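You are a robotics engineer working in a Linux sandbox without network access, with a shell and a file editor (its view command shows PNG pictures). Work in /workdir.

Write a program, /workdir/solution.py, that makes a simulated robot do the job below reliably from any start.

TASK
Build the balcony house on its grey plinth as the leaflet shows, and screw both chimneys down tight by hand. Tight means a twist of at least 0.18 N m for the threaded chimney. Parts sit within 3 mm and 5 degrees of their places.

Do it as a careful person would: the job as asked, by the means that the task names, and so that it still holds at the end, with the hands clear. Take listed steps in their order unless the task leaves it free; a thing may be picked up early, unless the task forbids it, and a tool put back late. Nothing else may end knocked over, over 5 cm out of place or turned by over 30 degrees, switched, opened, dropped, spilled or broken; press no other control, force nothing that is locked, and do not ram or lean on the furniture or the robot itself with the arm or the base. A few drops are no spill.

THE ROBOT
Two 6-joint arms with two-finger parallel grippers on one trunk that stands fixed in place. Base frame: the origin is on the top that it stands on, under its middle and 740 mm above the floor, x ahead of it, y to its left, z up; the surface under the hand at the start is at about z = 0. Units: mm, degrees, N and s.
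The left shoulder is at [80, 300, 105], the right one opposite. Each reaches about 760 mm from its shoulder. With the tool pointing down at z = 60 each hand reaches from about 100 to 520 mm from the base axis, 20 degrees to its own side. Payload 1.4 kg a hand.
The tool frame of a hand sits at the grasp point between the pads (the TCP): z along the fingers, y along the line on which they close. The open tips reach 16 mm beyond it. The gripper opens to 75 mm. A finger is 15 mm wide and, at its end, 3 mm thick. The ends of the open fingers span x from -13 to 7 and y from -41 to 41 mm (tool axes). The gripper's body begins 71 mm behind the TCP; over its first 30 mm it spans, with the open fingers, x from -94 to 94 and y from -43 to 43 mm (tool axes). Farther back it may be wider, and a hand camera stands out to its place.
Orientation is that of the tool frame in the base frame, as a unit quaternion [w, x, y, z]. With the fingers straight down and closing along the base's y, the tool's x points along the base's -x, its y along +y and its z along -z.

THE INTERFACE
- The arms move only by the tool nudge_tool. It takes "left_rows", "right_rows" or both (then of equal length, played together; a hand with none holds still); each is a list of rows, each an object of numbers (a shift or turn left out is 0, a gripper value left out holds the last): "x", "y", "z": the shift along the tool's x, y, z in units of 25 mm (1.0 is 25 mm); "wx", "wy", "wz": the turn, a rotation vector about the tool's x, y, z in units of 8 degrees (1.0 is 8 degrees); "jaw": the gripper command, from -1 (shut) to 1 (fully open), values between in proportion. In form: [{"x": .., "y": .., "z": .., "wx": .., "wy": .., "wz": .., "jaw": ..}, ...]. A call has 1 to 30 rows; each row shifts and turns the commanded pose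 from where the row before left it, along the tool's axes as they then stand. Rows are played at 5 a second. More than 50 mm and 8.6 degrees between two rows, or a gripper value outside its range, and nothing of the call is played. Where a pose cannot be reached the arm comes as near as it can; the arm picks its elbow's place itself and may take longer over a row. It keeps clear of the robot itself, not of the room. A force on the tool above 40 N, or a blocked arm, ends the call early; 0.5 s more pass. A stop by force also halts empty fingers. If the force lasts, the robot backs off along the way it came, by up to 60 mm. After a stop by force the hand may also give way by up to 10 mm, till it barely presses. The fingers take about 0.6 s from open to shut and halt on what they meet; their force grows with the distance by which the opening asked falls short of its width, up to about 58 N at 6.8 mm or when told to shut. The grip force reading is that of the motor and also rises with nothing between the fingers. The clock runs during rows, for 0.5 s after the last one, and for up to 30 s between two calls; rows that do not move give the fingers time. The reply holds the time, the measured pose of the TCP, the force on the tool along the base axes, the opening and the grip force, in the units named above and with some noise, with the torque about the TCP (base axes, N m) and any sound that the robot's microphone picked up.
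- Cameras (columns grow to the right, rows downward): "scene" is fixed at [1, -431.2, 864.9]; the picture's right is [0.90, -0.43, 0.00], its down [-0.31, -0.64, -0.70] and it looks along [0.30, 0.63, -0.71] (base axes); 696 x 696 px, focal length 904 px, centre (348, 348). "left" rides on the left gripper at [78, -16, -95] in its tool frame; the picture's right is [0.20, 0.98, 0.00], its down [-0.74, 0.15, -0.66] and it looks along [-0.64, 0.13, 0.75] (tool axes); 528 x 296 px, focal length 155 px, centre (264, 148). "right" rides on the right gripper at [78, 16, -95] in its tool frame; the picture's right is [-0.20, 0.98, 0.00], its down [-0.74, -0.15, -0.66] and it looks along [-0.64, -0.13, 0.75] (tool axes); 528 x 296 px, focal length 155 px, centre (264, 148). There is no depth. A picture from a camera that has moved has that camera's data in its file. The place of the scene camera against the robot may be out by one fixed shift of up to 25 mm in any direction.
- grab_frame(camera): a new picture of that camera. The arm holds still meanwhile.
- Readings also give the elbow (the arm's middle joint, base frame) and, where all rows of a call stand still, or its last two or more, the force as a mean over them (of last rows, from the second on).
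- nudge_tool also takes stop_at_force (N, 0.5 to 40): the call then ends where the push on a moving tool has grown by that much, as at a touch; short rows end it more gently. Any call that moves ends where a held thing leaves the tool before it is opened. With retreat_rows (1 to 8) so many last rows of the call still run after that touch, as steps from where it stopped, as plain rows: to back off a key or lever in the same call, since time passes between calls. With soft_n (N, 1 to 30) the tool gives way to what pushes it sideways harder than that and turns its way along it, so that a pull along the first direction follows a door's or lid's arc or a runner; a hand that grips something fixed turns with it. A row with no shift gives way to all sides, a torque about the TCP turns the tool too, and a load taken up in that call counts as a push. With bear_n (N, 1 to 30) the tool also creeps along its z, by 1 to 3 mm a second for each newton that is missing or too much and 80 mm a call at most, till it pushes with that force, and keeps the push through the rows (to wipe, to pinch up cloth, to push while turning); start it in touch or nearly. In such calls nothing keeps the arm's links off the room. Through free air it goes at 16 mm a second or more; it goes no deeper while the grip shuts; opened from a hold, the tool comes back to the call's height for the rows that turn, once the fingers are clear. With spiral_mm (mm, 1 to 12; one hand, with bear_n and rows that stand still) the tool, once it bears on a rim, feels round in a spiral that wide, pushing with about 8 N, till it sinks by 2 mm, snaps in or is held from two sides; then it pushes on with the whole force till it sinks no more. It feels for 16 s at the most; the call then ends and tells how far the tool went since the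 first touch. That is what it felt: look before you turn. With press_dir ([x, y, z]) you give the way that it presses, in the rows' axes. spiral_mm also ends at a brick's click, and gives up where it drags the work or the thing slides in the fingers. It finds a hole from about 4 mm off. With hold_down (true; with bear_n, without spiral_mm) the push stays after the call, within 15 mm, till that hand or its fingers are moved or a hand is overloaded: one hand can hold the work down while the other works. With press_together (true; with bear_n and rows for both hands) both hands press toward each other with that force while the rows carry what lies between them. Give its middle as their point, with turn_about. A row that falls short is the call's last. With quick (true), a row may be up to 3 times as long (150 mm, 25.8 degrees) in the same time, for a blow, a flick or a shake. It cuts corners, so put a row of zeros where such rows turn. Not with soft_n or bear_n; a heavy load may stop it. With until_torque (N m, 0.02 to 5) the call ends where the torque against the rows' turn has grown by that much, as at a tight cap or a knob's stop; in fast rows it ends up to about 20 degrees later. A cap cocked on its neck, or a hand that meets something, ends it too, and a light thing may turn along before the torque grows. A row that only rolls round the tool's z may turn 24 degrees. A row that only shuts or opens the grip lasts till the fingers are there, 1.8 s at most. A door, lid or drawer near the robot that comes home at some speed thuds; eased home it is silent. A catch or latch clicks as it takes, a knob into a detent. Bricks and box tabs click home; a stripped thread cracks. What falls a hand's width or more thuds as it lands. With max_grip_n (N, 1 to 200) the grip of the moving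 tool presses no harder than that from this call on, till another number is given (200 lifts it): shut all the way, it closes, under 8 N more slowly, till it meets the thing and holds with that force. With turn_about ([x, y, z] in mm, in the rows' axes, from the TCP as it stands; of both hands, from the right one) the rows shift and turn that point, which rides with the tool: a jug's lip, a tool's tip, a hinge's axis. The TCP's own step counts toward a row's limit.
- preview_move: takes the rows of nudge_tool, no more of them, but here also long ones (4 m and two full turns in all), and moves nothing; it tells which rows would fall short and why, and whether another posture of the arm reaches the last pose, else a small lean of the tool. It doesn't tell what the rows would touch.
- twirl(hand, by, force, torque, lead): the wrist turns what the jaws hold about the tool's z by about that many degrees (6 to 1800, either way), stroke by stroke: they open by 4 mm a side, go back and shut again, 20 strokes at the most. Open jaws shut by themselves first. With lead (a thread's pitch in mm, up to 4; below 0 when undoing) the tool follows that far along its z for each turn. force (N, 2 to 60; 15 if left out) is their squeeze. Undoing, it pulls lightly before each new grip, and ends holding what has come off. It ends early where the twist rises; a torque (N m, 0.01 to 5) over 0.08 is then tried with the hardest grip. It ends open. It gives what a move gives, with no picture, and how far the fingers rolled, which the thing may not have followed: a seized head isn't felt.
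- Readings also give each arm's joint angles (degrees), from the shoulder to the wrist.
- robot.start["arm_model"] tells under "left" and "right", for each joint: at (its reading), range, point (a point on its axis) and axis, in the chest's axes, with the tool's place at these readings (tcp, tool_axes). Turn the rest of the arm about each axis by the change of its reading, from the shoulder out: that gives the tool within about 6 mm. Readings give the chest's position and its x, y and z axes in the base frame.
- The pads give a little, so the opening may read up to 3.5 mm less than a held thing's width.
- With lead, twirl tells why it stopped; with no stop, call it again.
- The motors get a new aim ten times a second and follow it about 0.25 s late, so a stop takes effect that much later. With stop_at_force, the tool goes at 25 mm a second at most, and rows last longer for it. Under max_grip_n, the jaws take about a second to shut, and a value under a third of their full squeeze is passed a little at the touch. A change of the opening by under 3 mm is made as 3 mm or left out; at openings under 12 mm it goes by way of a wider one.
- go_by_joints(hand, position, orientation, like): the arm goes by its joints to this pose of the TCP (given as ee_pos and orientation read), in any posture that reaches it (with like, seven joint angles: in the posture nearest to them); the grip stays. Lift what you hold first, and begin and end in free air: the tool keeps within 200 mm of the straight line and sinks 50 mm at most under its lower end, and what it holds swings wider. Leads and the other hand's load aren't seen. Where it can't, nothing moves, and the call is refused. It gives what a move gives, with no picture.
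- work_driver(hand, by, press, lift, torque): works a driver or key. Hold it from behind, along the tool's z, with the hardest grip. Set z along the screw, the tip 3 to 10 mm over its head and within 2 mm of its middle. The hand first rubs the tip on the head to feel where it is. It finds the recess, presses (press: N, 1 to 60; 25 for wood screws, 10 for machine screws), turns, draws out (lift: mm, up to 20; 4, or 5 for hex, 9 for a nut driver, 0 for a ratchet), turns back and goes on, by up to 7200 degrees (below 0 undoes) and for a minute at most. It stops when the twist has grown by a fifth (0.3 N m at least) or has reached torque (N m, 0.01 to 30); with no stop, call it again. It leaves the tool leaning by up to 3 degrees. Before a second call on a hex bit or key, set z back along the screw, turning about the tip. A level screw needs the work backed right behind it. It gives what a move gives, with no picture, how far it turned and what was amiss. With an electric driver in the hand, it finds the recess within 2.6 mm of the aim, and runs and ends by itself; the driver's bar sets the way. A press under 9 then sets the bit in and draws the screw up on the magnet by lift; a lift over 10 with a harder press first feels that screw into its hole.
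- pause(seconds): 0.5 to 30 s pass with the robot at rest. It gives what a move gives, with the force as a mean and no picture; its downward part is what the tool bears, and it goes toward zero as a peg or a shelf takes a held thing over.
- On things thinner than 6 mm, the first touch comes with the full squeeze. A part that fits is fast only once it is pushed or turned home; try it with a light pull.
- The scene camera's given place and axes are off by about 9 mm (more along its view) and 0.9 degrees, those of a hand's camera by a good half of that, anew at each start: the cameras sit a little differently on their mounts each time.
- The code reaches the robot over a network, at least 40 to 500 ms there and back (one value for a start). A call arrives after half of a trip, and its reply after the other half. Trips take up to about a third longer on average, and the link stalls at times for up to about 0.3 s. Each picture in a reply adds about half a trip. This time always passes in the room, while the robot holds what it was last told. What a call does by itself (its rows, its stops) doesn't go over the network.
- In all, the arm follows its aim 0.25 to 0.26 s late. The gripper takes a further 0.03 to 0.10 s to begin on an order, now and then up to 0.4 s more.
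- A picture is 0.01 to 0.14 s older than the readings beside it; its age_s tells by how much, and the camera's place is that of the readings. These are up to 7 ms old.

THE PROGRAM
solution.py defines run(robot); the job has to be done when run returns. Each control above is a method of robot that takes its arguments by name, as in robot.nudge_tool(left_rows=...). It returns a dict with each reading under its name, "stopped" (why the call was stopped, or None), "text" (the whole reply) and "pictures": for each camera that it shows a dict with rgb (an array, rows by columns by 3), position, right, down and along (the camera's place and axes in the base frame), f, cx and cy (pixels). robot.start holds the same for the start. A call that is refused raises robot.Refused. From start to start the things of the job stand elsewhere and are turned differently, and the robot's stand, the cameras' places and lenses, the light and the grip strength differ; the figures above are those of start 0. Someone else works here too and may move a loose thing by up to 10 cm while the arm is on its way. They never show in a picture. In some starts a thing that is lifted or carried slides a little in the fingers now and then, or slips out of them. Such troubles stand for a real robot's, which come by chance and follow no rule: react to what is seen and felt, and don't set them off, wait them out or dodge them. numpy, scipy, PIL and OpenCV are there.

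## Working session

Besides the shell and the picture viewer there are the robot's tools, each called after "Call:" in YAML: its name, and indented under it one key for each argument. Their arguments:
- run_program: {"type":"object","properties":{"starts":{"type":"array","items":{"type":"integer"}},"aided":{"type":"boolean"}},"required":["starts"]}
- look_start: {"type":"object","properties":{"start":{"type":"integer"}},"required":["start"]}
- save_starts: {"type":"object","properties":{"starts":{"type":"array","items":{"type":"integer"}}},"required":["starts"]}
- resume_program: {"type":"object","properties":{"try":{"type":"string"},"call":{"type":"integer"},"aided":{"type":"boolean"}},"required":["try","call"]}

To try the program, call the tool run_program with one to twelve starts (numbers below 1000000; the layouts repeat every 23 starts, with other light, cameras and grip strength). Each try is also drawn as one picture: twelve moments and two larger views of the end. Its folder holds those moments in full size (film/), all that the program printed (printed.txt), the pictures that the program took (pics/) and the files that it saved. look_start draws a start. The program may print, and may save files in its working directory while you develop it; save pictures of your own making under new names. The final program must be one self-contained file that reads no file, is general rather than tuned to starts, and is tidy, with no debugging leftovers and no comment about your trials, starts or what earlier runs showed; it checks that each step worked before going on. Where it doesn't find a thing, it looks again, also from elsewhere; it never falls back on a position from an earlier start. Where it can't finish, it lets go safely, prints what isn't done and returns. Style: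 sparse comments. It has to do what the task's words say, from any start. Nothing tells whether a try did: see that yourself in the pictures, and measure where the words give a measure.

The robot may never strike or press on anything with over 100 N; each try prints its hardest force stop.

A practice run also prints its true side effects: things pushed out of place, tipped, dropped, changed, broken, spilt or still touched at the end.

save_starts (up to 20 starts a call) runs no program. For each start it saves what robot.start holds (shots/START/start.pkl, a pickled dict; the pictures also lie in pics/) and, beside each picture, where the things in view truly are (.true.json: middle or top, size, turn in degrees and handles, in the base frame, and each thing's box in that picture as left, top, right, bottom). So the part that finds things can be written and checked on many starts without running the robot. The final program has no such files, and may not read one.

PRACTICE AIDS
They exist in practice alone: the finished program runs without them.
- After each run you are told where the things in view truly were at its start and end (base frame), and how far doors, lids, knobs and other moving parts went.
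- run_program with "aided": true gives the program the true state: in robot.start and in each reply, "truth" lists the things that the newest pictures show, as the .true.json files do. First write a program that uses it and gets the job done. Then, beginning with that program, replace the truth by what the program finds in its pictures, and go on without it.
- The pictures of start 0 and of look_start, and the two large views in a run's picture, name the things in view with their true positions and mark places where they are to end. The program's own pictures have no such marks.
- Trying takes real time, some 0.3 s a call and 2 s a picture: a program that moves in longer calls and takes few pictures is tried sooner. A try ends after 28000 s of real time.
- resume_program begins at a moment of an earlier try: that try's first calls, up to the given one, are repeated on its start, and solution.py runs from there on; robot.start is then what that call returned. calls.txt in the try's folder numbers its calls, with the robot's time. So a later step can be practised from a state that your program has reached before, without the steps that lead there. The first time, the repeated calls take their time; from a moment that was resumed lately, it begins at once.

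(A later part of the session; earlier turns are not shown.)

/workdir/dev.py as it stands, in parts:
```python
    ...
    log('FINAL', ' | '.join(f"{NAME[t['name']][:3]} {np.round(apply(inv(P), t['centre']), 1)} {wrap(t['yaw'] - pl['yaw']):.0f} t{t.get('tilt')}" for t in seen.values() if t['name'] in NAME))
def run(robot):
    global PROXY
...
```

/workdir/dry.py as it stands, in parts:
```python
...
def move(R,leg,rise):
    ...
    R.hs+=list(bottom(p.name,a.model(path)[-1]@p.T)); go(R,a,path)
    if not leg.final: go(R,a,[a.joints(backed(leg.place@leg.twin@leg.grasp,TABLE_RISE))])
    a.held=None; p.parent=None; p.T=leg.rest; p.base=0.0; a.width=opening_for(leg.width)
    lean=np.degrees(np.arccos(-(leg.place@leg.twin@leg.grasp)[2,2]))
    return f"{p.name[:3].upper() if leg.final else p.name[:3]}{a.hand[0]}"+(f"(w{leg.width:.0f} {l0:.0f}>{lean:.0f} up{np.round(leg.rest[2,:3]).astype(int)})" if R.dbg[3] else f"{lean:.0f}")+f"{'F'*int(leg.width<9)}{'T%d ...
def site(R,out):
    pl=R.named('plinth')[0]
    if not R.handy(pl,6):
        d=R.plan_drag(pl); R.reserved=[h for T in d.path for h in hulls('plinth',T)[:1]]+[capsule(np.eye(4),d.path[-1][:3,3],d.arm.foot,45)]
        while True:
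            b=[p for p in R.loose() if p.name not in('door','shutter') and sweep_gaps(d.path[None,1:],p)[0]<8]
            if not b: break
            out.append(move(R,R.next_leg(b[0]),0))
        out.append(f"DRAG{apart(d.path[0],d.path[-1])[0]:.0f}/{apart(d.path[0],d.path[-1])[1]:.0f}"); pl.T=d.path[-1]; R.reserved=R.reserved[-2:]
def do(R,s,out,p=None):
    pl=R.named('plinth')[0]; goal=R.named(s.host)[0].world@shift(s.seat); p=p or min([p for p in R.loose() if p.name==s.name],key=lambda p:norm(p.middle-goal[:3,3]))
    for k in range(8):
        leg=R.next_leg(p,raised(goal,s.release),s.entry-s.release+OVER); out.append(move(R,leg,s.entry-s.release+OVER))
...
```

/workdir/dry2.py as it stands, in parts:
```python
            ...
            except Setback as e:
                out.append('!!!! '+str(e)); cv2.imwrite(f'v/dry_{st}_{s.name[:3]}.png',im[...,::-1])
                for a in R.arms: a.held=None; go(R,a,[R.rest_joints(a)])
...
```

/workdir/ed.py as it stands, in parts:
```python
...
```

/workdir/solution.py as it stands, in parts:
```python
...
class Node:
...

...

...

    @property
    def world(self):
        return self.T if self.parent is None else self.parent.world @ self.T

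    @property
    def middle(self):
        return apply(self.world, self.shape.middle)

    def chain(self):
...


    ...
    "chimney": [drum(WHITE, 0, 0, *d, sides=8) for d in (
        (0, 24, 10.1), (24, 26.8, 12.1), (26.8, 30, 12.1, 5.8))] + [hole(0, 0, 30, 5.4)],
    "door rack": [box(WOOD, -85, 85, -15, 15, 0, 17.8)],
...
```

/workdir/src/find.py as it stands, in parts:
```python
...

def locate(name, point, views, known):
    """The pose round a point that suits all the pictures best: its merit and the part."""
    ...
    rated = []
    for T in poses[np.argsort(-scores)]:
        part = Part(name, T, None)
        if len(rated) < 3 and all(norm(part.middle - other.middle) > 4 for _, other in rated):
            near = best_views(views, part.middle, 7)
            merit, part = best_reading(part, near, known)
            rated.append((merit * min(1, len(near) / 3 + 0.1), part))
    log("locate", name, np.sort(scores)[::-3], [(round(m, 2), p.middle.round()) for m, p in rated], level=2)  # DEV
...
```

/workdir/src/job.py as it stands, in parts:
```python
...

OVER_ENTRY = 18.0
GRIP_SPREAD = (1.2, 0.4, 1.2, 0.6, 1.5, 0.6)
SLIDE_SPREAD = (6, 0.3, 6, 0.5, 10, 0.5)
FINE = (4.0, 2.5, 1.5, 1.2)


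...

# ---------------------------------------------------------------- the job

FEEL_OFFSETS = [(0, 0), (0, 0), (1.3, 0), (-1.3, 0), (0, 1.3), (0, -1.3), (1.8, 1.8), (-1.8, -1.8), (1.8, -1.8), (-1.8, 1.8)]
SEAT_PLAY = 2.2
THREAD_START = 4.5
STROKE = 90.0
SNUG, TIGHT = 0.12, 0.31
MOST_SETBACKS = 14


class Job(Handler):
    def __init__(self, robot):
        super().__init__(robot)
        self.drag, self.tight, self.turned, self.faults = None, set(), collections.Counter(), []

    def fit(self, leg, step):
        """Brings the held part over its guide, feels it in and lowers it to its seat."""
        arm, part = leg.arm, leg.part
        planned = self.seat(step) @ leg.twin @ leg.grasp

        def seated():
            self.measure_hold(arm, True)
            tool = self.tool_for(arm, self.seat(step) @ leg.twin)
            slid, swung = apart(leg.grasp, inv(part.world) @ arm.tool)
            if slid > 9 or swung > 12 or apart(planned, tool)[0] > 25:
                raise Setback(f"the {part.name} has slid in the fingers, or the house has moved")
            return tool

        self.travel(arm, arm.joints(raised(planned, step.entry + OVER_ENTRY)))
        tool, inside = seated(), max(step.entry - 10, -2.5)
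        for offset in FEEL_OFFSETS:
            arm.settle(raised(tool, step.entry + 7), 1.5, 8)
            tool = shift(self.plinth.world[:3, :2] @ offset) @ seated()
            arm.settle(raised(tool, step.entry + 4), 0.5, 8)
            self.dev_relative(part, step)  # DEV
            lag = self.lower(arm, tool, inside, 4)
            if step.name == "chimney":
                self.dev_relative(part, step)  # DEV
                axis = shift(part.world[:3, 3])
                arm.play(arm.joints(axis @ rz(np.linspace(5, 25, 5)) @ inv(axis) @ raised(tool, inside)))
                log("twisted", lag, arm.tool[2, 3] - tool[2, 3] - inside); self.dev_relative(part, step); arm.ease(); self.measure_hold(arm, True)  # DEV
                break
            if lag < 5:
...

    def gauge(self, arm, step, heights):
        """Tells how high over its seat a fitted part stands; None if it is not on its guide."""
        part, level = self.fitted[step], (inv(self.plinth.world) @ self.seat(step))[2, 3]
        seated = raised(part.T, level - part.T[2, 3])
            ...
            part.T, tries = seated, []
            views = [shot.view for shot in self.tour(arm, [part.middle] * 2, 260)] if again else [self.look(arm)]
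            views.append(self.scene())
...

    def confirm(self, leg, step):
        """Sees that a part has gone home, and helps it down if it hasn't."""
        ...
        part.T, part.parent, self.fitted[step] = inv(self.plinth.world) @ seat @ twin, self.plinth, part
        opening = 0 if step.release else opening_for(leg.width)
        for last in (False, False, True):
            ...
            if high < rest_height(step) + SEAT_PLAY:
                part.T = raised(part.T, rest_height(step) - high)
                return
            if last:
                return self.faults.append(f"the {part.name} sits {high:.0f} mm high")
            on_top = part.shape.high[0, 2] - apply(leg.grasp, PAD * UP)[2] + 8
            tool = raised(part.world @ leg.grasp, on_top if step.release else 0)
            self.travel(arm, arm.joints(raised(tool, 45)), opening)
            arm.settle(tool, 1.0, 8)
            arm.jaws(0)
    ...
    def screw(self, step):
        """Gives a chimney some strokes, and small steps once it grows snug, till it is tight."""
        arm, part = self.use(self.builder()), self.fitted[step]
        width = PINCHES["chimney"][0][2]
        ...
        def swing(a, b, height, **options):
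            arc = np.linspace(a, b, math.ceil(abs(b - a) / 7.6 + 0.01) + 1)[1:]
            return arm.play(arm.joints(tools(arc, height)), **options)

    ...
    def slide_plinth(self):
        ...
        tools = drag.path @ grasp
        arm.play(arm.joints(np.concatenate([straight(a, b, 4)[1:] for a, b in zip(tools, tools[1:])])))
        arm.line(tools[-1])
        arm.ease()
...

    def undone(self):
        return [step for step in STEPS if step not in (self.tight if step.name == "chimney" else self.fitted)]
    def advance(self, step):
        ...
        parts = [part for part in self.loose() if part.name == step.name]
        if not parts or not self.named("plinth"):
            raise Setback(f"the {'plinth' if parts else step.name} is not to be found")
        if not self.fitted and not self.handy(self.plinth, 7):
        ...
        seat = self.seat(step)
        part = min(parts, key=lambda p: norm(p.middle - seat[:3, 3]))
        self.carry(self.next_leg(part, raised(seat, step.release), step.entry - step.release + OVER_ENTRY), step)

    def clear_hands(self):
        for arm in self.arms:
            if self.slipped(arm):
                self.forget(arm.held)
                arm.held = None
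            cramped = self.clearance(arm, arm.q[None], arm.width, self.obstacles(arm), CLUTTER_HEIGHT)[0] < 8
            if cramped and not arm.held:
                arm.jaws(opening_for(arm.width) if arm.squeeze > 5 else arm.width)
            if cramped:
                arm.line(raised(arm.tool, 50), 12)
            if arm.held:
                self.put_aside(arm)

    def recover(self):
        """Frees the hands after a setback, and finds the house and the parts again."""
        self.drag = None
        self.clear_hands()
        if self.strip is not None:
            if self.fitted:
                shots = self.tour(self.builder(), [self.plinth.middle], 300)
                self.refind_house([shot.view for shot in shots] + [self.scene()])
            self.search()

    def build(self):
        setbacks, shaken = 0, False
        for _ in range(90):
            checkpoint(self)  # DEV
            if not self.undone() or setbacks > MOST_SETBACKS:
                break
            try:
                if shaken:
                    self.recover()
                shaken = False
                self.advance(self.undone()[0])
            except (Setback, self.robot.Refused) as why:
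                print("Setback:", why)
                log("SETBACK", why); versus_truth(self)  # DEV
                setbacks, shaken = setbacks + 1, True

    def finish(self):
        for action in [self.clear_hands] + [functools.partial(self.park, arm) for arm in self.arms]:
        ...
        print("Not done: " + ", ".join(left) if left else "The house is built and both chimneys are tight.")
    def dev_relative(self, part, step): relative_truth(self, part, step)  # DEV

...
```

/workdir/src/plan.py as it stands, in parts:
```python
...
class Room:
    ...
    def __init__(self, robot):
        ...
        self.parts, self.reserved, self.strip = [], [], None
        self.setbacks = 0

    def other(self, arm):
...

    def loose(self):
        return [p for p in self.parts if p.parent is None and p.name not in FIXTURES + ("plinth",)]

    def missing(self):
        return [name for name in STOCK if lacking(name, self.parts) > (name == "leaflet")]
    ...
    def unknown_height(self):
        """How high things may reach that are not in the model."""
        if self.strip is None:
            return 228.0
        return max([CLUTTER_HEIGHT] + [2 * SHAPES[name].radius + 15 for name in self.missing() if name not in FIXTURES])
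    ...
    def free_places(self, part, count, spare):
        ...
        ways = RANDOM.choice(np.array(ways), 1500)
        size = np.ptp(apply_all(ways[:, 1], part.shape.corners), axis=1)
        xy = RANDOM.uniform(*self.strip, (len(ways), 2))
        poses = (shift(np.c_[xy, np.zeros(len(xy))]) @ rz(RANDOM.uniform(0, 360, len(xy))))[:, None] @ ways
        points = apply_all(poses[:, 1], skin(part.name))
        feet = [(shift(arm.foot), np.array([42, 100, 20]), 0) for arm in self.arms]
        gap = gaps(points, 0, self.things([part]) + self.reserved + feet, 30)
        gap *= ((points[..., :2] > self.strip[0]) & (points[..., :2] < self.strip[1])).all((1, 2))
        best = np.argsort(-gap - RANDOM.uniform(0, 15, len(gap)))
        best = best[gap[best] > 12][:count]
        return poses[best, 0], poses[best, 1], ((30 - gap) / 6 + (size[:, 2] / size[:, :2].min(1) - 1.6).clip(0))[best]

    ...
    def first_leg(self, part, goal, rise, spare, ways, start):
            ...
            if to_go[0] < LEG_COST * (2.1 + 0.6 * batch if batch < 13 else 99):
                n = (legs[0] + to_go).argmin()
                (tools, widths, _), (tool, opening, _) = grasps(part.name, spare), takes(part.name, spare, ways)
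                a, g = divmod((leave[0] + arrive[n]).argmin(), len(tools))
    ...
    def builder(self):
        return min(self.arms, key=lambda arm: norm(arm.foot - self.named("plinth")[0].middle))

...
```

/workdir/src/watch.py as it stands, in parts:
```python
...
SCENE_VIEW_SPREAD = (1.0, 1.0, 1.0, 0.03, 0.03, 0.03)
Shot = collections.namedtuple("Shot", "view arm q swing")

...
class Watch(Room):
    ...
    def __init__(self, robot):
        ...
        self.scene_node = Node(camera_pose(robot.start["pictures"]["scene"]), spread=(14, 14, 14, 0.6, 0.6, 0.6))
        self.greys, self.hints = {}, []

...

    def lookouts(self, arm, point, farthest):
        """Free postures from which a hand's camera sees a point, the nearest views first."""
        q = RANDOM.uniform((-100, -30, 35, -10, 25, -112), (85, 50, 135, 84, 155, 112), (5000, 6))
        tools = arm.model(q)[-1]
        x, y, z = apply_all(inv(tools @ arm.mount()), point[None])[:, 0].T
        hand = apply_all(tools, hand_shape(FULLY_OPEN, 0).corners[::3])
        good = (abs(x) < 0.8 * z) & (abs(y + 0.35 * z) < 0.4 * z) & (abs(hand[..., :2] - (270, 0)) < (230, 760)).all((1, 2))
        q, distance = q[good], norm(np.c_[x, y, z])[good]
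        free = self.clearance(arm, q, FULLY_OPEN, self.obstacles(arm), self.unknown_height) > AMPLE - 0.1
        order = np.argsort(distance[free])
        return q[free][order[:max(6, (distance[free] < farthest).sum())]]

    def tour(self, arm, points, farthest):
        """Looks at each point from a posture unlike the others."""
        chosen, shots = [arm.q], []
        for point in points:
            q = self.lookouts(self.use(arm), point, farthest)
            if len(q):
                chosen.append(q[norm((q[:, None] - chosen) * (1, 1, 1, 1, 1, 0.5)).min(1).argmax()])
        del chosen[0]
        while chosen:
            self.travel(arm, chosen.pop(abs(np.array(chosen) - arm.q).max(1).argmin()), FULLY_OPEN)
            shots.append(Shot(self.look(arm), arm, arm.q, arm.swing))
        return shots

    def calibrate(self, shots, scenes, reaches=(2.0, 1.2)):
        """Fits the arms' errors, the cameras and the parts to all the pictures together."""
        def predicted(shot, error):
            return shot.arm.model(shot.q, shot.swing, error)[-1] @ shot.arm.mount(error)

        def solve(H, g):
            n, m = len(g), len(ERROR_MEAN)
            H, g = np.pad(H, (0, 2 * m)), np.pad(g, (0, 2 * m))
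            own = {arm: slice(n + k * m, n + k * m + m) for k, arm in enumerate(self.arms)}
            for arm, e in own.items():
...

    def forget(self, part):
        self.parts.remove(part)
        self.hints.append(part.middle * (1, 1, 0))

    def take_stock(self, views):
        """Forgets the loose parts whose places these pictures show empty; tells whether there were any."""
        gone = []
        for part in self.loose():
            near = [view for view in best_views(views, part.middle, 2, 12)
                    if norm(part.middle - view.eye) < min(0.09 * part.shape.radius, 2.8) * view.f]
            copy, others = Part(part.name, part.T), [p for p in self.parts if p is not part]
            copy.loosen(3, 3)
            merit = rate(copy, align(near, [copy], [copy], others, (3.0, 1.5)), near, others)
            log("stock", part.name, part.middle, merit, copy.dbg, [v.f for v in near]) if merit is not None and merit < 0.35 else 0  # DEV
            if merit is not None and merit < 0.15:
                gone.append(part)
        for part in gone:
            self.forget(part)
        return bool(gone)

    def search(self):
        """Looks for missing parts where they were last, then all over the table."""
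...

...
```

View /workdir/v/a.png

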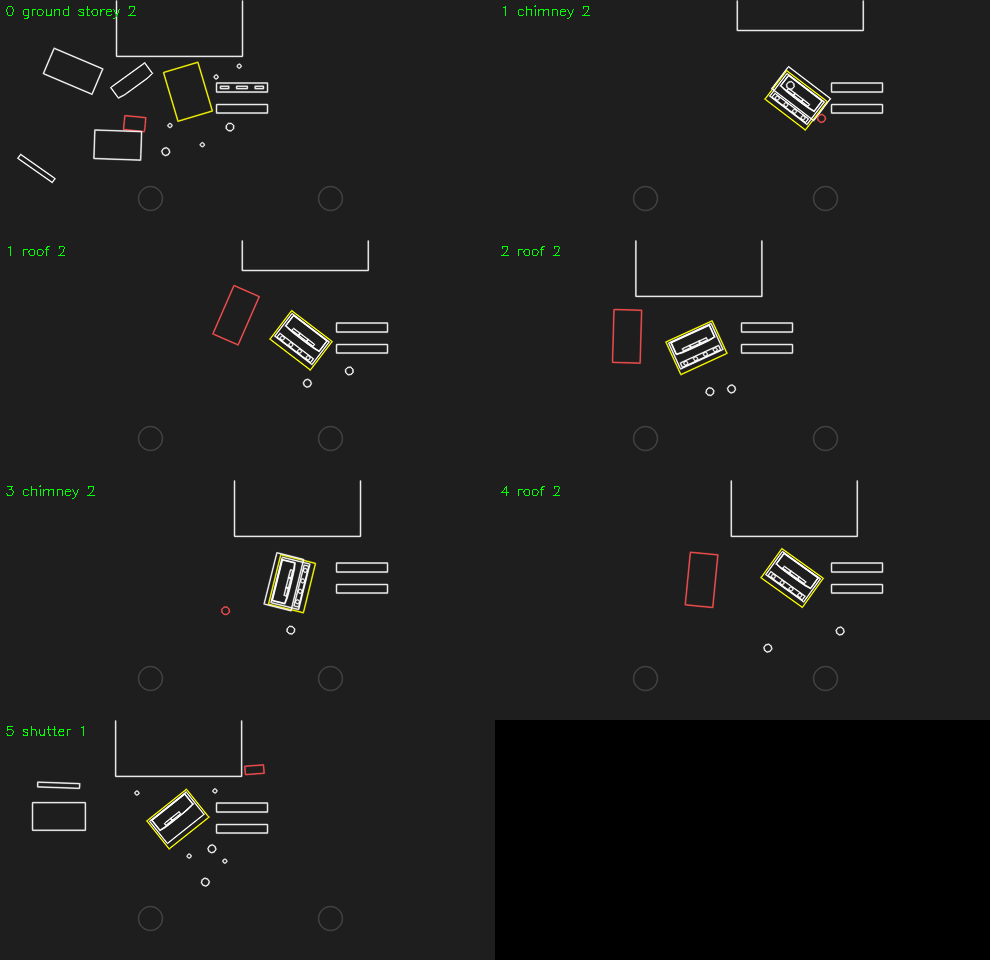

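```bash
cd /workdir && cat > /tmp/e3.py <<'EOF'
from ed import *
swap('watch','    def lookouts(','    def calibrate(','''    def lookouts(self, arm, point, farthest):
        """Free postures from which a hand's camera sees a point, and the ways from the point to the camera."""
        q = RANDOM.uniform((-100, -30, 35, -10, 25, -112), (85, 50, 135, 84, 155, 112), (5000, 6))
        tools = arm.model(q)[-1]
        x, y, z = apply_all(inv(tools @ arm.mount()), point[None])[:, 0].T
        hand = apply_all(tools, hand_shape(FULLY_OPEN, 0).corners[::3])
        good = (abs(x) < 0.8 * z) & (abs(y + 0.35 * z) < 0.4 * z) & (abs(hand[..., :2] - (270, 0)) < (230, 760)).all((1, 2))
        q, out = q[good], (tools[good] @ arm.mount())[:, :3, 3] - point
        free = self.clearance(arm, q, FULLY_OPEN, self.obstacles(arm), self.unknown_height) > AMPLE - 0.1
        q, out = q[free], out[free]
        hidden = cast(point, unit(out), [p for p in self.parts if norm(p.middle - point) > 1])[0] < norm(out)
        distance = norm(out) + 150 * hidden
        best = np.argsort(distance)[:max(6, (distance < farthest).sum())]
        return q[best], unit(out[best])

    def tour(self, arm, points, farthest):
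        """Looks at each point from a posture and a side unlike the others."""
        chosen, shots = [np.r_[arm.q, 0 * UP]], []
        for point in points:
            ways = np.hstack(self.lookouts(self.use(arm), point, farthest))
            if len(ways):
                unlike = norm((ways[:, None] - chosen) * (1, 1, 1, 1, 1, 0.5, 100, 100, 100)).min(1)
                chosen.append(ways[unlike.argmax()])
        chosen = [way[:6] for way in chosen[1:]]
        while chosen:
            self.travel(arm, chosen.pop(abs(np.array(chosen) - arm.q).max(1).argmin()), FULLY_OPEN)
            shots.append(Shot(self.look(arm), arm, arm.q, arm.swing))
        return shots

    def views_of(self, point, count, farthest):
        arm = min(self.arms, key=lambda arm: norm(arm.foot - point))
        return [shot.view for shot in self.tour(arm, [point] * count, farthest)]

''')
swap('watch','    def missing(self):','    def take_stock(','''    def forget(self, part):
        self.parts.remove(part)
        self.hints.append(part.middle * (1, 1, 0) + 25 * UP)

    def refind_house(self, views, without=None):
        """Refines where the house stands, searching ever wider if it has been moved."""
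        plinth, before, tries = self.plinth, self.plinth.T, []
        bodies = [part for part in self.house() if part is not without]
        for slide, view in [(0, None), *itertools.product((6, 20, 45, 60), views[-3:])]:
            plinth.T, views[-1].node.T = before, views[-1].node.prior
            if slide:
                Matcher(view).search(bodies, plinth, (slide, slide, 0, 0, 0, slide / 3), self.parts, (5.0, 2.4, 1.6))
            plinth.ground(2, 1.5)
            outlines = align(views, bodies, [plinth, views[-1].node], self.parts, FINE)
            tries.append((agreement(outlines)[0], plinth.T))
            doubtful = any(share < 0.68 and amount > 60 for share, amount in (agreement(outlines, None, v) for v in views))
            if max(t[0] for t in tries) > 0.6 and (len(tries) > len(views) or not doubtful):
                break
        share, plinth.T = max(tries, key=lambda t: t[0])
        log("house", twist(inv(before) @ plinth.T), np.array([t[0] for t in tries]), [np.round(agreement(outlines, None, v), 2) for v in views])  # DEV
        if share < 0.4:
            plinth.T = before
            raise Setback("the house is not to be seen in its place")

''')
swap('watch','    def search(self):','    def survey(','''    def track_down(self, name, point, views):
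        """Takes a closer look at what may be a missing part; tells whether it is one."""
        merit, part = locate(name, point, views, self.parts)
        log("sighted", name, merit, part.middle, part.world[2, :3])  # DEV
        if merit < 0.22:
            return False
        self.parts += [part] * (merit > 0.5)
        try:
            views += self.views_of(part.middle, 4, 150 + part.shape.radius)
        finally:
            self.parts = [p for p in self.parts if p is not part]
        merit, part = locate(name, part.middle, best_views(views, part.middle, 7), self.parts, part)
        part.find_base()
        log("located", name, merit, part.middle, part.world[2, :3], part.base, getattr(part, "dbg", 0))  # DEV
        snap("located" + name, views[-4:], [Outline(v, part, self.parts) for v in views[-4:]]); keep_views(self, views)  # DEV
        self.parts += [part] * (merit > least_merit(name))
        return part in self.parts

    def search(self):
        """Looks for missing parts where they were last, then all over the table."""
        middle = np.mean(self.hints or [part.middle for part in self.parts], 0)
        grid = sorted(lattice((170, 430), np.arange(-600, 601, 300), [25]).reshape(-1, 3), key=lambda p: norm(p - middle))
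        for point in self.hints * 2 + grid:
            if not set(self.missing()) - set(FIXTURES):
                break
            views = self.views_of(point, 5, 360)
            for arm in self.arms:
                self.park(arm)
            views.append(self.scene())
            if self.hints:
                with contextlib.suppress(Setback):
                    self.refind_house(views)
                self.take_stock(views)
            else:
                hunt(self.missing(), views, self.parts)
            for name in (name for name in self.missing() if name in TOPPLED):
                while lacking(name, self.parts) and self.track_down(name, point, views):
                    pass
            log("searched", point, self.missing())  # DEV
        self.hints = []

''')
sub('watch','self.hunt_missing(views)\n        log("hunted"','hunt(self.missing(), views, self.parts)\n        log("hunted"')
sub('watch','''        self.parts, scenes = [], [self.scene()]
''','''        self.parts, self.strip, scenes = [], None, [self.scene()]
''')
sub('watch','''        self.unknown_height = CLUTTER_HEIGHT
''','''        corners = np.concatenate([apply(p.world, p.shape.corners) for p in self.loose() + [self.plinth]])
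        self.strip = np.array([(40, corners[:, 1].min()), (455, corners[:, 1].max())])
''')
swap('watch','''        corners = np.concatenate([apply(p.world, p.shape.corners) for p in self.parts if p.name != "leaflet"])''',None,'''        self.surveyed = True
''')
sub('watch','self.greys, self.hints = {}, []','self.greys, self.hints, self.surveyed = {}, [], False')
sub('watch','Shot = collections','FINE = (4.0, 2.5, 1.5, 1.2)\nShot = collections')
sub('plan','''    def loose(self):''','''    @property
    def plinth(self):
        return self.named("plinth")[0]

    def house(self):
        return [part for part in self.parts if self.plinth in part.chain()]

    def loose(self):''')
sub('plan','self.named("plinth")[0].middle','self.plinth.middle')
sub('find','def locate(name, point, views, known):','def locate(name, point, views, known, guess=None):')
sub('find','''    for T in poses[np.argsort(-scores)]:
        part = Part(name, T, None)
        if len(rated) < 3 and all(norm(part.middle - other.middle) > 4 for _, other in rated):''','''    for part in [Part(name, T, None) for T in poses[np.argsort(-scores)]] + [guess] * bool(guess):
        if part is guess or len(rated) < 3 and all(norm(part.middle - other.middle) > 4 for _, other in rated):''')
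sub('find','rated.append((merit * min(1, len(near) / 3 + 0.1), part))','rated.append((float(merit * min(1, len(near) / 3 + 0.1)), part))')
sub('parts','[hole(0, 0, 30, 5.4)]','[hole(0, 0, z, 5.4) for z in (0, 30)]')

swap('job','OVER_ENTRY = ','# ---------------------------------------------------------------- the job','''OVER_ENTRY = 24.0
GRIP_SPREAD = (1.2, 0.4, 1.2, 0.6, 1.5, 0.6)
SLIDE_SPREAD = (6, 0.3, 6, 0.5, 10, 0.5)


class Handler(Watch):
    def __init__(self, robot):
        super().__init__(robot)
        self.leg = None

    def lose(self, part, why):
        self.forget(part)
        raise Setback(f"the {part.name} {why}")

    def refind(self, part, views):
        """Refines where a loose part lies."""
        before, tries = part.T, []
        for widely in (False, True)[:1 + (len(views) == 1)]:
            part.T = before
            if widely:
                part.loosen(9, 7)
                Matcher(views[0], part.shape.paint[0]).search([part], part, part.spread, self.parts)
            part.ground(2.5, 2.5)
            outlines = align(views, [part], [part] + [view.node for view in views], self.parts, FINE)
            merit = rate(part, [o for o in outlines if o.view is views[-1]], views[-1:], self.parts)
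            tries.append(((0.3 if merit is None else merit) - 0.04 * widely, part.T))
        merit, part.T = max(tries, key=lambda t: t[0])
        log("refind", part.name, twist(inv(before) @ part.T), np.array([t[0] for t in tries]), getattr(part, "dbg", 0))  # DEV
        snap("refind" + part.name, views, outlines) if len(views) > 1 or merit < 0.4 else 0  # DEV
        if merit < 0.3:
            part.T = before
            self.lose(part, "is not where it was")

    def grip(self, arm, part, take, opening, width):
        """Comes down on a part, looking at it on the way, and shuts the jaws."""
        self.travel(self.use(arm), arm.joints(backed(part.world @ take, TABLE_RISE)), opening)
        planned, views = part.world @ take, [self.look(arm)]
        self.refind(part, views)
        over = min(apply(part.world, part.shape.corners)[:, 2].max() - apply(planned, PAD * UP)[2] + 17, 50)
        if apart(planned, part.world @ take)[0] < 7:
            arm.settle(backed(part.world @ take, over), 2.0)
            views.append(self.look(arm))
            self.refind(part, views)
        tool, within = part.world @ take, min((opening - width) / 6, 1.5)
        if self.take_stock([views[-1], self.scene()]) or len(views) == 1 or apart(planned, tool)[0] > 7:
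            raise Setback("a part has been moved")
        if norm((arm.tool - backed(tool, over))[:2, 3]) > 1.3 * within:
            arm.settle(backed(tool, over), within)
        try:
            arm.settle(tool, 1.0, 12)
        except Setback:
            self.lose(part, "could not be reached")
        log("at grasp", twist(inv(tool) @ arm.tool), (arm.tool - tool)[:3, 3])  # DEV
        arm.jaws(0)
        log("shut", arm.width, width, (arm.tool - tool)[:3, 3])  # DEV
        if not -4.5 < arm.width - width < 3.5:
            arm.jaws(opening)
            self.lose(part, "is not in the fingers as it should be")

    def pick(self, leg):
        arm, part, self.leg = leg.arm, leg.part, leg
        self.grip(arm, part, leg.take, leg.opening, leg.width)
        off = apply(inv(arm.tool) @ part.world @ leg.take, PAD * UP) * (1, 0, 1)
        part.T, part.parent = shift(-PAD * UP) @ inv(leg.grasp), Node(shift(off), arm.node, GRIP_SPREAD)
        arm.load(part)
        arm.line(raised(arm.tool, CARRY_HEIGHT + 2), 10)
        self.measure_hold(arm)

    def slipped(self, arm):
        return arm.held and arm.width < self.leg.width - 5

    def check_grip(self, arm):
        if self.slipped(arm):
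            raise Setback(f"the {arm.held.name} slipped out of the fingers")

    def measure_hold(self, arm, at_house=False):
        """Refines where the held part sits in the fingers, and where the house stands."""
        self.check_grip(arm)
        part, hold, views = arm.held, arm.held.parent, [self.look(arm)]
        if at_house:
            views.append(self.scene())
            self.refind_house(views)
        before, tries = hold.T, []
        for widen in (0, 0.5, 1, 2):
            hold.T = before
            if widen:
                Matcher(views[0], part.shape.paint[0]).search([part], hold, widen * np.array(SLIDE_SPREAD), self.parts)
            hold.put(hold.T, GRIP_SPREAD)
            outlines = align(views[:1], [part], [hold], self.parts, FINE)
            share, amount = agreement(outlines)
            tries.append(((share - 0.06 * widen) * amount ** 0.3 * (share > 0.5 or not widen), hold.T, hold.prior))
            log("hold try", widen, share, amount, twist(inv(before) @ hold.T), level=2)  # DEV
            if share > 0.72 - 0.1 * widen:
                break
        hold.T, hold.prior = max(tries, key=lambda t: t[0])[1:]
        if at_house:
            self.plinth.ground(1.0, 0.6)
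            outlines = align(views, [part, *self.house()], [hold, self.plinth, views[1].node], self.parts, FINE[1:])
        log("hold", part.name, twist(shift(-PAD * UP) @ hold.T), np.array([t[0] for t in tries]), [np.round(agreement(outlines, part, v), 2) for v in views])  # DEV
        snap("hold" + part.name, views, outlines)  # DEV

    def let_go(self, arm, rise):
        part = arm.held
        part.T, part.parent, part.base = part.world, None, 0.0
        arm.jaws(opening_for(self.leg.width))
        arm.load(None)
        arm.line(backed(arm.tool, rise), 16)

    def tool_for(self, arm, pose):
        return pose @ inv(arm.held.world) @ arm.tool

    def haul(self, arm, tool):
        arm.follow(self.low_route(arm, tool))
        self.check_grip(arm)

    def check_room(self, arm, tool, planned, rise):
        """Makes sure that a tool pose still works when it is no longer the planned one."""
        distance, angle = apart(tool, planned)
        if distance > 40 or angle > 25 or max(distance, angle) > 6 and self.strain(
                arm, backed(tool, 2), opening_for(arm.width), self.obstacles(arm), rise) == np.inf:
            raise Setback(f"the {arm.held.name} has slid in the fingers, or its place has moved")

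    def lower(self, arm, tool, height, step):
        """Goes down to a height over a tool pose; tells how far short of it the hand stays."""
        arm.line(raised(tool, height), step, touching=True)
        log("lower", height, (arm.tool - raised(tool, height))[:3, 3], rotvec((arm.tool @ inv(tool))[:3, :3]), arm.force)  # DEV
        self.check_grip(arm)
        return arm.tool[2, 3] - tool[2, 3] - height

    def set_down(self, arm, place, rest):
        part, planned = arm.held, self.tool_for(arm, place)
        self.haul(arm, backed(planned, CARRY_HEIGHT))
        self.measure_hold(arm)
        tool = self.tool_for(arm, place)
        self.check_room(arm, tool, planned, TABLE_RISE)
        arm.settle(raised(tool, 8), 2.0)
        if self.lower(arm, tool, -2.5 * (bottom(part.name, place) < 1), 5) > 7:
            self.reserved = hulls(part.name, place) + self.reserved
            raise Setback(f"something is under the {part.name}")
        arm.ease()
        self.let_go(arm, TABLE_RISE)
        part.T = rest
        self.refind(part, [self.look(arm)])

    def put_aside(self, arm):
        """Sets the held part down wherever that can be done as it sits in the fingers."""
        self.measure_hold(arm)
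        for height, spare in itertools.product((0, 4, 10, 20), (False, True)):
            places, rested, cost = self.free_places(arm.held, 400, spare)
            places = raised(places, height)
            cost += self.strain(arm, self.tool_for(arm, places), opening_for(arm.width), self.obstacles(arm), TABLE_RISE)
            if (cost < np.inf).any():
                return self.set_down(arm, places[cost.argmin()], rested[cost.argmin()])
        raise Setback(f"found no place to put the {arm.held.name} down")


''')
swap('job','FEEL_OFFSETS = ','    def gauge(','''FEEL_OFFSETS = [(0, 0), (0, 0), (1.3, 0), (-1.3, 0), (0, 1.3), (0, -1.3), (1.8, 1.8), (-1.8, -1.8), (1.8, -1.8), (-1.8, 1.8)]
SEAT_PLAY = 2.2
THREAD_START = 4.5
STROKE = 90.0
SNUG, TIGHT = 0.12, 0.31
MOST_SETBACKS = 12


class Job(Handler):
    def __init__(self, robot):
        super().__init__(robot)
        self.drag, self.fitted, self.tight, self.high = None, {}, set(), set()
        self.turned = collections.Counter()

    def fit(self, leg, step):
        """Brings the held part over its guide, feels it in and lowers it to its seat."""
        arm, part = leg.arm, leg.part
        planned = self.seat(step) @ leg.twin @ leg.grasp

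        def seated():
            tool = self.tool_for(arm, self.seat(step) @ leg.twin)
            release = max(step.release + planned[2, 3] - tool[2, 3], step.release) if step.release else 0
            self.check_room(arm, raised(tool, release), raised(planned, step.release), step.entry - release + 10)
            return tool, release or -2.5

        self.haul(arm, raised(seated()[0], step.entry + OVER_ENTRY))
        self.measure_hold(arm, True)
        inside = max(step.entry - 10, -2.5)
        for offset in FEEL_OFFSETS:
            arm.settle(raised(seated()[0], step.entry + 7), 1.5, 8)
            self.measure_hold(arm, True)
            tool, end = seated()
            tool = shift(self.plinth.world[:3, :2] @ offset) @ tool
            arm.settle(raised(tool, step.entry + 4), 0.5, 8)
            self.dev_relative(part, step)  # DEV
            if self.lower(arm, tool, inside, 4) < (8.3 if step.name == "chimney" else 5):
                break
            arm.line(raised(tool, step.entry + 10), 8)
        else:
            raise Setback(f"the {part.name} would not go in")
        for height in np.linspace(inside, end, math.ceil(abs(inside - end) / 45) + 1)[1:]:
            if self.lower(arm, tool, height, 9) > 14:
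                break
        arm.ease()
        self.dev_relative(part, step)  # DEV

    def seat(self, step):
        return self.named(step.host)[0].world @ shift(step.seat)

''')
sub('job','part, level = self.fitted[step], (inv','part, level = self.fitted[step].part, (inv')
sub('job','[shot.view for shot in self.tour(arm, [part.middle] * 2, 260)] if again','self.views_of(part.middle, 2, 260) if again')
swap('job','    def confirm(self, leg, step):','        opening = 0 if step.release','''    def confirm(self, step):
        """Sees that a part has gone home, and helps it down if it hasn't."""
        leg = self.fitted[step]
        arm, part = leg.arm, leg.part
''')
sub('job','''                part.T = raised(part.T, rest_height(step) - high)
                return
            if last:
                return self.faults.append(f"the {part.name} sits {high:.0f} mm high")''','''                part.T = raised(part.T, rest_height(step) - high)
                return self.high.discard(step)
            if last:
                return self.high.add(step)''')
sub('job','''            self.travel(arm, arm.joints(raised(tool, 45)), opening)
''','''            self.travel(self.use(arm), arm.joints(raised(tool, 45)), opening)
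''')
sub('job','arm, part = self.use(self.builder()), self.fitted[step]','arm, part = self.use(self.builder()), self.fitted[step].part')
sub('job','return arm.play(arm.joints(tools(arc, height)), **options)','return arm.play(arm.joints(tools(arc, height)), touching=height < 0, **options)')
sub('job','''zip(tools, tools[1:])])))
        arm.line(tools[-1])''','''zip(tools, tools[1:])])), touching=True)''')
swap('job','        if not leg.final:\n            return self.set_down','    def undone(','''        if not leg.final:
            place = leg.place @ leg.twin
            self.check_room(leg.arm, self.tool_for(leg.arm, place), place @ leg.grasp, TABLE_RISE)
            return self.set_down(leg.arm, place, leg.rest @ leg.twin)
        try:
            self.fit(leg, step)
        except Setback:
            if not self.slipped(leg.arm) or norm((leg.part.world - self.seat(step))[:2, 3]) > 6:
                raise
        self.let_go(leg.arm, min(step.entry + OVER_ENTRY, 60))
        part, seat, self.fitted[step] = leg.part, self.seat(step), leg
        twin = rz(heading((inv(seat) @ part.T)[:, 0])) if step.name == "chimney" else leg.twin
        part.T, part.parent = inv(self.plinth.world) @ seat @ twin, self.plinth
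        self.confirm(step)

''')
sub('job','''        if self.strip is None:
            return self.survey()''','''        if not self.surveyed:
            return self.survey()''')
sub('job','''        if not parts or not self.named("plinth"):
            raise Setback(f"the {'plinth' if parts else step.name} is not to be found")''','''        if not parts:
            raise Setback(f"the {step.name} is not to be found")''')
sub('job','key=lambda p: norm(p.middle - seat[:3, 3]))\n        self.carry','key=lambda p: norm(p.middle - seat[:3, 3]) - 1000 * bool(self.leg and p is self.leg.part))\n        self.carry')
swap('job','    def clear_hands(','    def dev_relative','''    def clear_hands(self):
        for arm in self.arms:
            if arm.held:
                arm.jaws(0)
            if self.slipped(arm):
                self.forget(arm.held)
                arm.load(None)
            cramped = self.clearance(arm, arm.q[None], arm.width, self.obstacles(arm), self.unknown_height)[0] < 8
            if cramped and not arm.held:
                arm.jaws(opening_for(arm.width) if arm.squeeze > 5 else arm.width)
                arm.line(backed(arm.tool, np.clip(self.unknown_height + 30 - arm.tool[2, 3], 50, 130)), 14)
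            if arm.held:
                arm.line(raised(arm.tool, 20), 10)
                self.put_aside(arm)

    def recover(self):
        """Frees the hands after a setback, and finds the house and the parts again."""
        self.drag = None
        self.clear_hands()
        if not self.surveyed:
            return
        if self.fitted and not self.hints:
            self.refind_house(self.views_of(self.plinth.middle, 1, 300) + [self.scene()])
        self.search()

    def build(self):
        shaken, left = False, len(STEPS)
        for _ in range(200):
            checkpoint(self)  # DEV
            if len(self.undone()) < left:
                self.setbacks, left = 0, len(self.undone())
            if not left or self.setbacks > MOST_SETBACKS:
                break
            try:
                if shaken:
                    self.recover()
                shaken = False
                self.advance(self.undone()[0])
            except (Setback, self.robot.Refused) as why:
                print("Setback:", why)
                log("SETBACK", why); versus_truth(self)  # DEV
                self.setbacks, shaken = self.setbacks + 1, True

    def finish(self):
        for action in [self.clear_hands] * 2 + [functools.partial(self.park, arm) for arm in self.arms]:
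            with contextlib.suppress(Setback, self.robot.Refused):
                action()
        left = [f"{step.name} sits high" for step in self.high] + [
            f"{step.name} not {'tight' if step in self.fitted else 'fitted'}" for step in self.undone()]
        print("Not done: " + ", ".join(left) if left else "The house is built and both chimneys are tight.")
''')
EOF
python /tmp/e3.py && python build.py job dev.py && python -c "import ast;ast.parse(open('solution.py').read())" && python -m pyflakes solution.py 2>&1 | head; cat slips.py | head -30; python slips.py 015 | cut -c1-220 | head -40
```

```text
python3.13: No module named pyflakes
import re,sys,glob,pickle,numpy as np
sys.path.insert(0,'/workdir/src')
from kin import fk
for d in sorted(glob.glob(f'runs/{sys.argv[1]}_start*'),key=lambda d:int(d.split('start')[1])):
    L=open(d+'/log.txt').read().splitlines(); out=[]; held=0; t0=None; n=0; last=None
    try: M={m[0]:m for m in pickle.load(open(d+'/moves.pkl','rb'))}
    except Exception: M={}
    for l in L:
        m=re.match(r'\[(\d+) (\d+)s cpu\d+\] (.*)',l)
        if not m: continue
        c,t,x=int(m[1]),int(m[2]),m[3]
        if x.startswith('LEG'): name=x.split()[1]
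        if x.startswith('shut'): t0=t; n+=1; last=None
        if 'left the tool' in x: out.append(f"DROP {name}#{n} t={t} +{t-t0}s z={fk(M[c][1],M[c][4])[2,3]:.0f}" if c in M else f"DROP {name}")
        if x.startswith('hold'):
            v=np.array(re.search(r'\[([^\]]*)\]',x)[1].split(),float)
            if last is not None and (abs(v-last)>[2,2,2,3,3,3]).any(): out.append(f"slide {name}#{n} +{t-t0}s {np.round((v-last)[[0,2,4]],1)}")
            last=v
    print(d[5:],n,'grips:',' | '.join(out))
015_start1 7 grips: DROP upper#7 t=797 +12s z=169
015_start2 18 grips: 
015_start3 8 grips: DROP ground#3 t=199 +6s z=529 | DROP ground#8 t=732 +7s z=351
015_start5 15 grips: DROP ground#3 t=195 +3s z=235 | slide ground#4 +11s [-0.2  0.6 -3.4] | slide baluster#12 +8s [ 13.3   2.  -35.2] | slide baluster#12 +12s [-13.8   6.8  -2.2]
015_start7 6 grips: DROP floor#4 t=244 +1s z=82
015_start8 6 grips: DROP upper#5 t=334 +2s z=143 | DROP upper#6 t=1644 +6s z=227
015_start11 18 grips: 
015_start16 12 grips: DROP ground#2 t=188 +4s z=277 | slide ground#4 +9s [-2.  17.6  1.7] | DROP floor#7 t=570 +6s z=113 | slide upper#9 +9s [-2.1  2.5  3.6] | DROP shutter#12 t=782 +2s z=142
015_start18 16 grips: slide baluster#8 +8s [ 0.8  0.7 -5.8]
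015_start19 19 grips: 
015_start21 17 grips: slide upper#6 +11s [-0.1  0.4 -0.7]
015_start22 17 grips: 
```

```bash
cd /workdir && cat > /tmp/e4.py <<'EOF'
from ed import *
sub('job','''        if self.fitted and not self.hints:
            self.refind_house(self.views_of(self.plinth.middle, 1, 300) + [self.scene()])
        self.search()
''','''        fell = bool(self.hints)
        if not fell:
            self.refind_house(self.views_of(self.plinth.middle, 2, 300) + [self.scene()])
        self.search()
        rail, balusters = ([step for step in self.fitted if step.name == name] for name in ("handrail", "baluster"))
        for step in (rail or balusters) * fell:
            self.confirm(step)
''')
sub('job','''            if last:
                return self.high.add(step)
''','')
sub('job','''            self.travel(self.use(arm), arm.joints(raised(tool, 45)), opening)
''','''            if last or self.strain(arm, tool, opening, self.things([part]), 45) == np.inf:
                return self.high.add(step)
            self.travel(self.use(arm), arm.joints(raised(tool, 45)), opening)
''')
sub('dev.py','def run(robot):','''CFG = json.load(open('/workdir/cfg.json'))
START = os.getcwd().split('start')[-1]
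LUCK = np.random.default_rng([CFG.get('seed', 0), int(START) if START.isdigit() else 0])
_haul, _advance = Job.haul, Job.advance
def haul(self, arm, tool):
    name = arm.held.name; self.dev_drops = getattr(self, 'dev_drops', [])
    if self.dev_drops.count(name) < CFG.get('inject', {}).get(START, []).count(name[:3]) and self.leg.final:
        self.dev_drops.append(name)
        path = self.low_route(arm, tool); k = min(len(path) - 2, int(len(path) * LUCK.uniform(0.4, 1.4)))
        arm.play(path[:k]); log('INJECT', name, k, len(path), arm.held.middle)
        arm.play(path[k:k + 2], arm.width + 12); arm.jaws(0)
        raise Setback('injected drop')
    _haul(self, arm, tool)
def advance(self, step):
    if STEPS.index(step) >= CFG.get('steps', 99) or PROXY.clock > CFG.get('clock', 1e9): raise RuntimeError('enough')
    if CFG.get('noscrew') and START in CFG['noscrew'] and step in self.fitted: return self.tight.add(step)
    _advance(self, step)
Job.haul, Job.advance = haul, advance
def run(robot):''')
EOF
python /tmp/e4.py; cat > lint.py <<'EOF'
import symtable,builtins,ast,sys,re
src=open('/workdir/solution.py').read()
top=symtable.symtable(src,'s','exec'); G={s.get_name() for s in top.get_symbols() if s.is_assigned() or s.is_imported() or s.is_namespace()}|set(dir(builtins))
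def walk(t):
    for s in t.get_symbols():
        if s.is_global() and s.is_referenced() and s.get_name() not in G: print('undefined',t.get_name(),s.get_name())
    for c in t.get_children(): walk(c)
walk(top)
tree=ast.parse(src); defs={n.name for n in ast.walk(tree) if isinstance(n,ast.FunctionDef)}|{n.attr for n in ast.walk(tree) if isinstance(n,ast.Attribute) and isinstance(n.ctx,ast.Store)}
for n in ast.walk(tree):
    if isinstance(n,ast.Attribute) and isinstance(n.value,ast.Name) and n.value.id in('self','arm','part','view') and n.attr not in defs: print('attr',n.lineno,n.attr)
for name in sorted(defs|(G-set(dir(builtins)))):
    if len(re.findall(r'\b'+name+r'\b',src))<2: print('unused',name)
EOF
echo '{"steps": 3, "inject": {"2": ["doo"]}}' > cfg.json; python build.py job dev.py && python lint.py; rm -f STOP; rm -f v/dry_*; timeout 250 python dry2.py "range(6,10)" 1 > /tmp/a.txt 2>&1 & timeout 250 python dry2.py "range(10,14)" 1 > /tmp/b.txt 2>&1; wait; cat /tmp/a.txt /tmp/b.txt | wc -l; cat /tmp/a.txt /tmp/b.txt | tr -s ' ' | sort -k2,3 -s | grep -e '!!' -e 'chim 2' -e 'door 1' -e 'shut 1' -e 'u [13] ' -e 'e [13] ' -e Error
```

```text
unused __getattr__
unused io
unused persistent_id
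unused persistent_load
82
6 balu 1 1s ball(w39 0>nan up[0 1 0]) BALl(w13 38>52 up[0 0 1])
6 balu 1 1s ball(w13 25>23 up[0 1 0])T3 BALl(w13 45>45 up[0 0 1])
7 balu 1 1s balr(w13 23>23 up[0 1 0]) BALr(w13 38>52 up[0 0 1])
7 balu 1 1s balr(w13 38>38 up[0 1 0]) BALr(w13 15>75 up[0 0 1])
8 balu 1 1s ball(w13 0>0 up[0 1 0]) BALl(w13 38>52 up[0 0 1])
9 balu 1 1s BALl(w13 30>60 up[0 0 1])T7^
9 balu 1 0s BALr(w13 15>75 up[0 0 1])^
10 balu 1 0s BALl(w13 38>52 up[0 0 1])^
11 balu 1 1s balr(w13 36>52 up[0 0 1])T6 BALl28
12 balu 1 0s BALr(w13 30>60 up[0 0 1])
13 balu 1 0s BALr(w13 38>52 up[0 0 1])
13 balu 1 1s balr(w13 7>7 up[0 1 0]) BALr(w13 38>52 up[0 0 1])
6 chim 2 0s chil(w22 53>25 up[0 1 0])T3 CHIl(w24 33>52 up[0 0 1])
6 chim 2 0s !!!! neither hand can get at the chimney or its place
10 chim 2 1s chil(w22 25>8 up[ 0 0 -1])T6[4] chil(w24 38>40 up[0 1 0]) CHIl(w24 18>68 up[0 0 1])
13 chim 2 0s chir(w24 45>33 up[0 1 0]) CHIr(w24 33>52 up[0 0 1])
7 grou 1 1s grol(w70 22>22 up[0 1 0])[4] grol(w70 38>52 up[-1 0 0]) GROl(w43 30>60 up[0 0 1])
11 grou 1 7s grol(w70 38>38 up[0 1 0])[4] gror(w70 22>22 up[0 1 0])[5] gror(w70 38>52 up[-1 0 0])[4] gror(w43 45>45 up[-1 0 0])[6] grol(w47 75>15 up[ 0 0 -1])[5] grol(w47 38>52 up[1 0 0])[4] !!!! no free way for the left arm
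12 grou 3 2s grol(w70 30>60 up[-1 0 0])[4] gror(w43 52>38 up[0 0 1])[5]^ grol14 GROr56
6 roof 2 0s !!!! neither hand can get at the roof or its place
7 roof 2 0s !!!! neither hand can get at the roof or its place
13 roof 2 0s !!!! neither hand can get at the roof or its place
6 shut 1 0s SHUl(w28 15>75 up[0 0 1])
7 shut 1 0s SHUr(w28 38>52 up[0 0 1])
9 shut 1 0s !!!! neither hand can get at the shutter or its place
10 shut 1 0s shur(w28 0>0 up[0 1 0]) SHUl(w28 38>52 up[0 0 1])
11 shut 1 1s ball7 shul(w28 10>0 up[0 1 0])T2 SHUl(w28 38>52 up[0 0 1])
11 shut 1 0s shur(w28 38>52 up[0 0 1]) SHUl35^
12 shut 1 1s shur(w63 8>8 up[0 1 0]) SHUr(w28 15>75 up[0 0 1])
13 uppe 3 1s uppl(w72 45>45 up[1 0 0])[4] uppl(w43 75>15 up[0 0 1]) UPPl56
10 uppe 4 3s uppl(w72 52>52 up[1 0 0])[4] !!!! no free way for the right arm
```

```bash
cd /workdir && cat > /tmp/e5.py <<'EOF'
from ed import *
sub('plan','''        size = np.ptp(apply_all(ways[:, 1], part.shape.corners), axis=1)
''','')
sub('plan','''[:, None] @ ways
        points = apply_all(poses[:, 1], skin(part.name))
''','''[:, None] @ ways
        luck = RANDOM.uniform(0, 15, len(poses))
        for k, stop in enumerate(self.chains.pop(part.name, [])):
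            poses[k], luck[k] = stop[:2], 99
        points = apply_all(poses[:, 1], skin(part.name))
        size = np.ptp(apply_all(rz(-yaw) @ poses[:, 1], part.shape.corners), axis=1)
''')
sub('plan','''        size = np.ptp(apply_all(rz(-yaw) @ poses[:, 1], part.shape.corners), axis=1)
''','''        tippy = (points[..., 2].max(1) / np.ptp(part.shape.corners, axis=0).min() - 1.6).clip(0)
''')
sub('plan','best = np.argsort(-gap - RANDOM.uniform(0, 15, len(gap)))','best = np.argsort(-gap - luck)')
sub('plan','((30 - gap) / 6 + (size[:, 2] / size[:, :2].min(1) - 1.6).clip(0))[best]','((30 - gap) / 6 + tippy)[best]')
sub('plan','self.setbacks = 0\n','self.setbacks, self.chains = 0, {}\n')
sub('plan','''                n = (legs[0] + to_go).argmin()
''','''                onward = (legs + to_go).argmin(1)
                n = onward[0]
                self.chains[part.name] = [stops[k] for k in (onward[n], onward[onward[n]]) if k > 1]
''')
sub('dry2.py',"out.append('!!!! '+str(e));","import traceback; out.append('!!!! '+str(e)+str([f.name for f in traceback.extract_tb(e.__traceback__)][-3:]));")
EOF
python /tmp/e5.py; rm -f v/dry_*; timeout 400 python dry2.py "list(range(0,12))*2" 1 "ground storey" "upper storey" > /tmp/a.txt 2>&1 & timeout 400 python dry2.py "list(range(12,23))*2" 1 "ground storey" "upper storey"  > /tmp/b.txt 2>&1; wait; cat /tmp/a.txt /tmp/b.txt | wc -l; cat /tmp/a.txt /tmp/b.txt | tr -s ' ' | sort -k2,3 -s | grep -e '!!' -e 'u [13] ' -e 'e [13] ' -e Error | sed 's/up\[/[/g'
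```

```text
92
7 grou 1 2s grol(w70 38>52 [-1 0 0])[4] !!!! no free way for the left arm['do', 'move', 'route']
11 grou 1 2s grol(w70 0>0 [0 1 0])[5] grol(w70 45>45 [1 0 0]) GROl(w43 45>45 [0 0 1])
6 grou 1 2s grol(w70 30>30 [0 1 0])[4] gror(w70 38>52 [-1 0 0]) GROl(w43 45>45 [0 0 1])^
16 grou 1 1s gror(w70 30>60 [-1 0 0])^ GROr(w43 38>52 [0 0 1])^
20 grou 1 1s grol(w70 38>52 [-1 0 0]) GROl(w43 38>52 [0 0 1])
18 grou 1 1s grol(w70 23>68 [-1 0 0]) GROl(w43 30>60 [0 0 1])
3 grou 3 1s grol(w70 22>68 [-1 0 0]) GROr(w43 45>45 [0 0 1])^
1 grou 3 1s grol(w70 30>60 [1 0 0])[4] grol(w43 52>52 [1 0 0]) GROr(w43 45>45 [0 0 1])^
2 grou 3 1s grol(w70 38>52 [-1 0 0])[4] grol(w43 38>38 [-1 0 0]) GROl(w43 45>45 [0 0 1])^
3 grou 3 1s grol(w70 38>52 [-1 0 0]) GROr(w43 38>52 [0 0 1])
4 grou 3 1s gror(w70 38>52 [1 0 0]) GROr(w43 45>45 [0 0 1])^
11 grou 3 1s grol(w70 38>52 [1 0 0]) GROl(w43 38>52 [0 0 1])
13 grou 3 2s grol(w70 38>52 [1 0 0])[4] grol(w43 38>52 [0 0 1]) GROr56
20 grou 3 1s grol(w70 38>52 [-1 0 0]) GROl(w43 30>60 [0 0 1])^
21 grou 3 1s grol(w70 15>15 [ 0 -1 0])[4] grol(w70 38>52 [1 0 0]) GROl(w43 38>52 [0 0 1])
9 uppe 1 2s uppl(w72 45>45 [-1 0 0])[5] uppl(w47 52>38 [0 0 1]) uppl0 UPPl49
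18 uppe 1 1s uppl(w72 46>45 [1 0 0])T2[5]^ uppl(w43 60>30 [0 0 1]) UPPl42
6 uppe 3 1s uppl(w72 15>15 [ 0 -1 0])[4] uppl(w72 38>52 [-1 0 0]) UPPl(w43 38>52 [0 0 1])
11 uppe 3 1s uppl(w72 38>52 [1 0 0])[4] UPPl(w43 45>45 [0 0 1])^
5 uppe 3 1s uppl(w72 38>52 [-1 0 0]) UPPl(w43 38>52 [0 0 1])
15 uppe 3 1s uppl(w72 38>38 [ 0 -1 0])[5] uppr(w72 38>52 [1 0 0]) UPPr(w43 45>45 [0 0 1])^
17 uppe 3 2s uppl(w72 7>7 [ 0 -1 0])[5] uppl(w72 45>45 [-1 0 0]) UPPl(w43 45>45 [0 0 1])^
20 uppe 3 2s uppl(w72 23>68 [1 0 0])[5]^ uppl(w47 52>38 [0 0 1]) uppl0 UPPl49
12 uppe 3 1s uppl(w72 45>45 [1 0 0])[4]^ UPPr(w43 45>45 [0 0 1])
```

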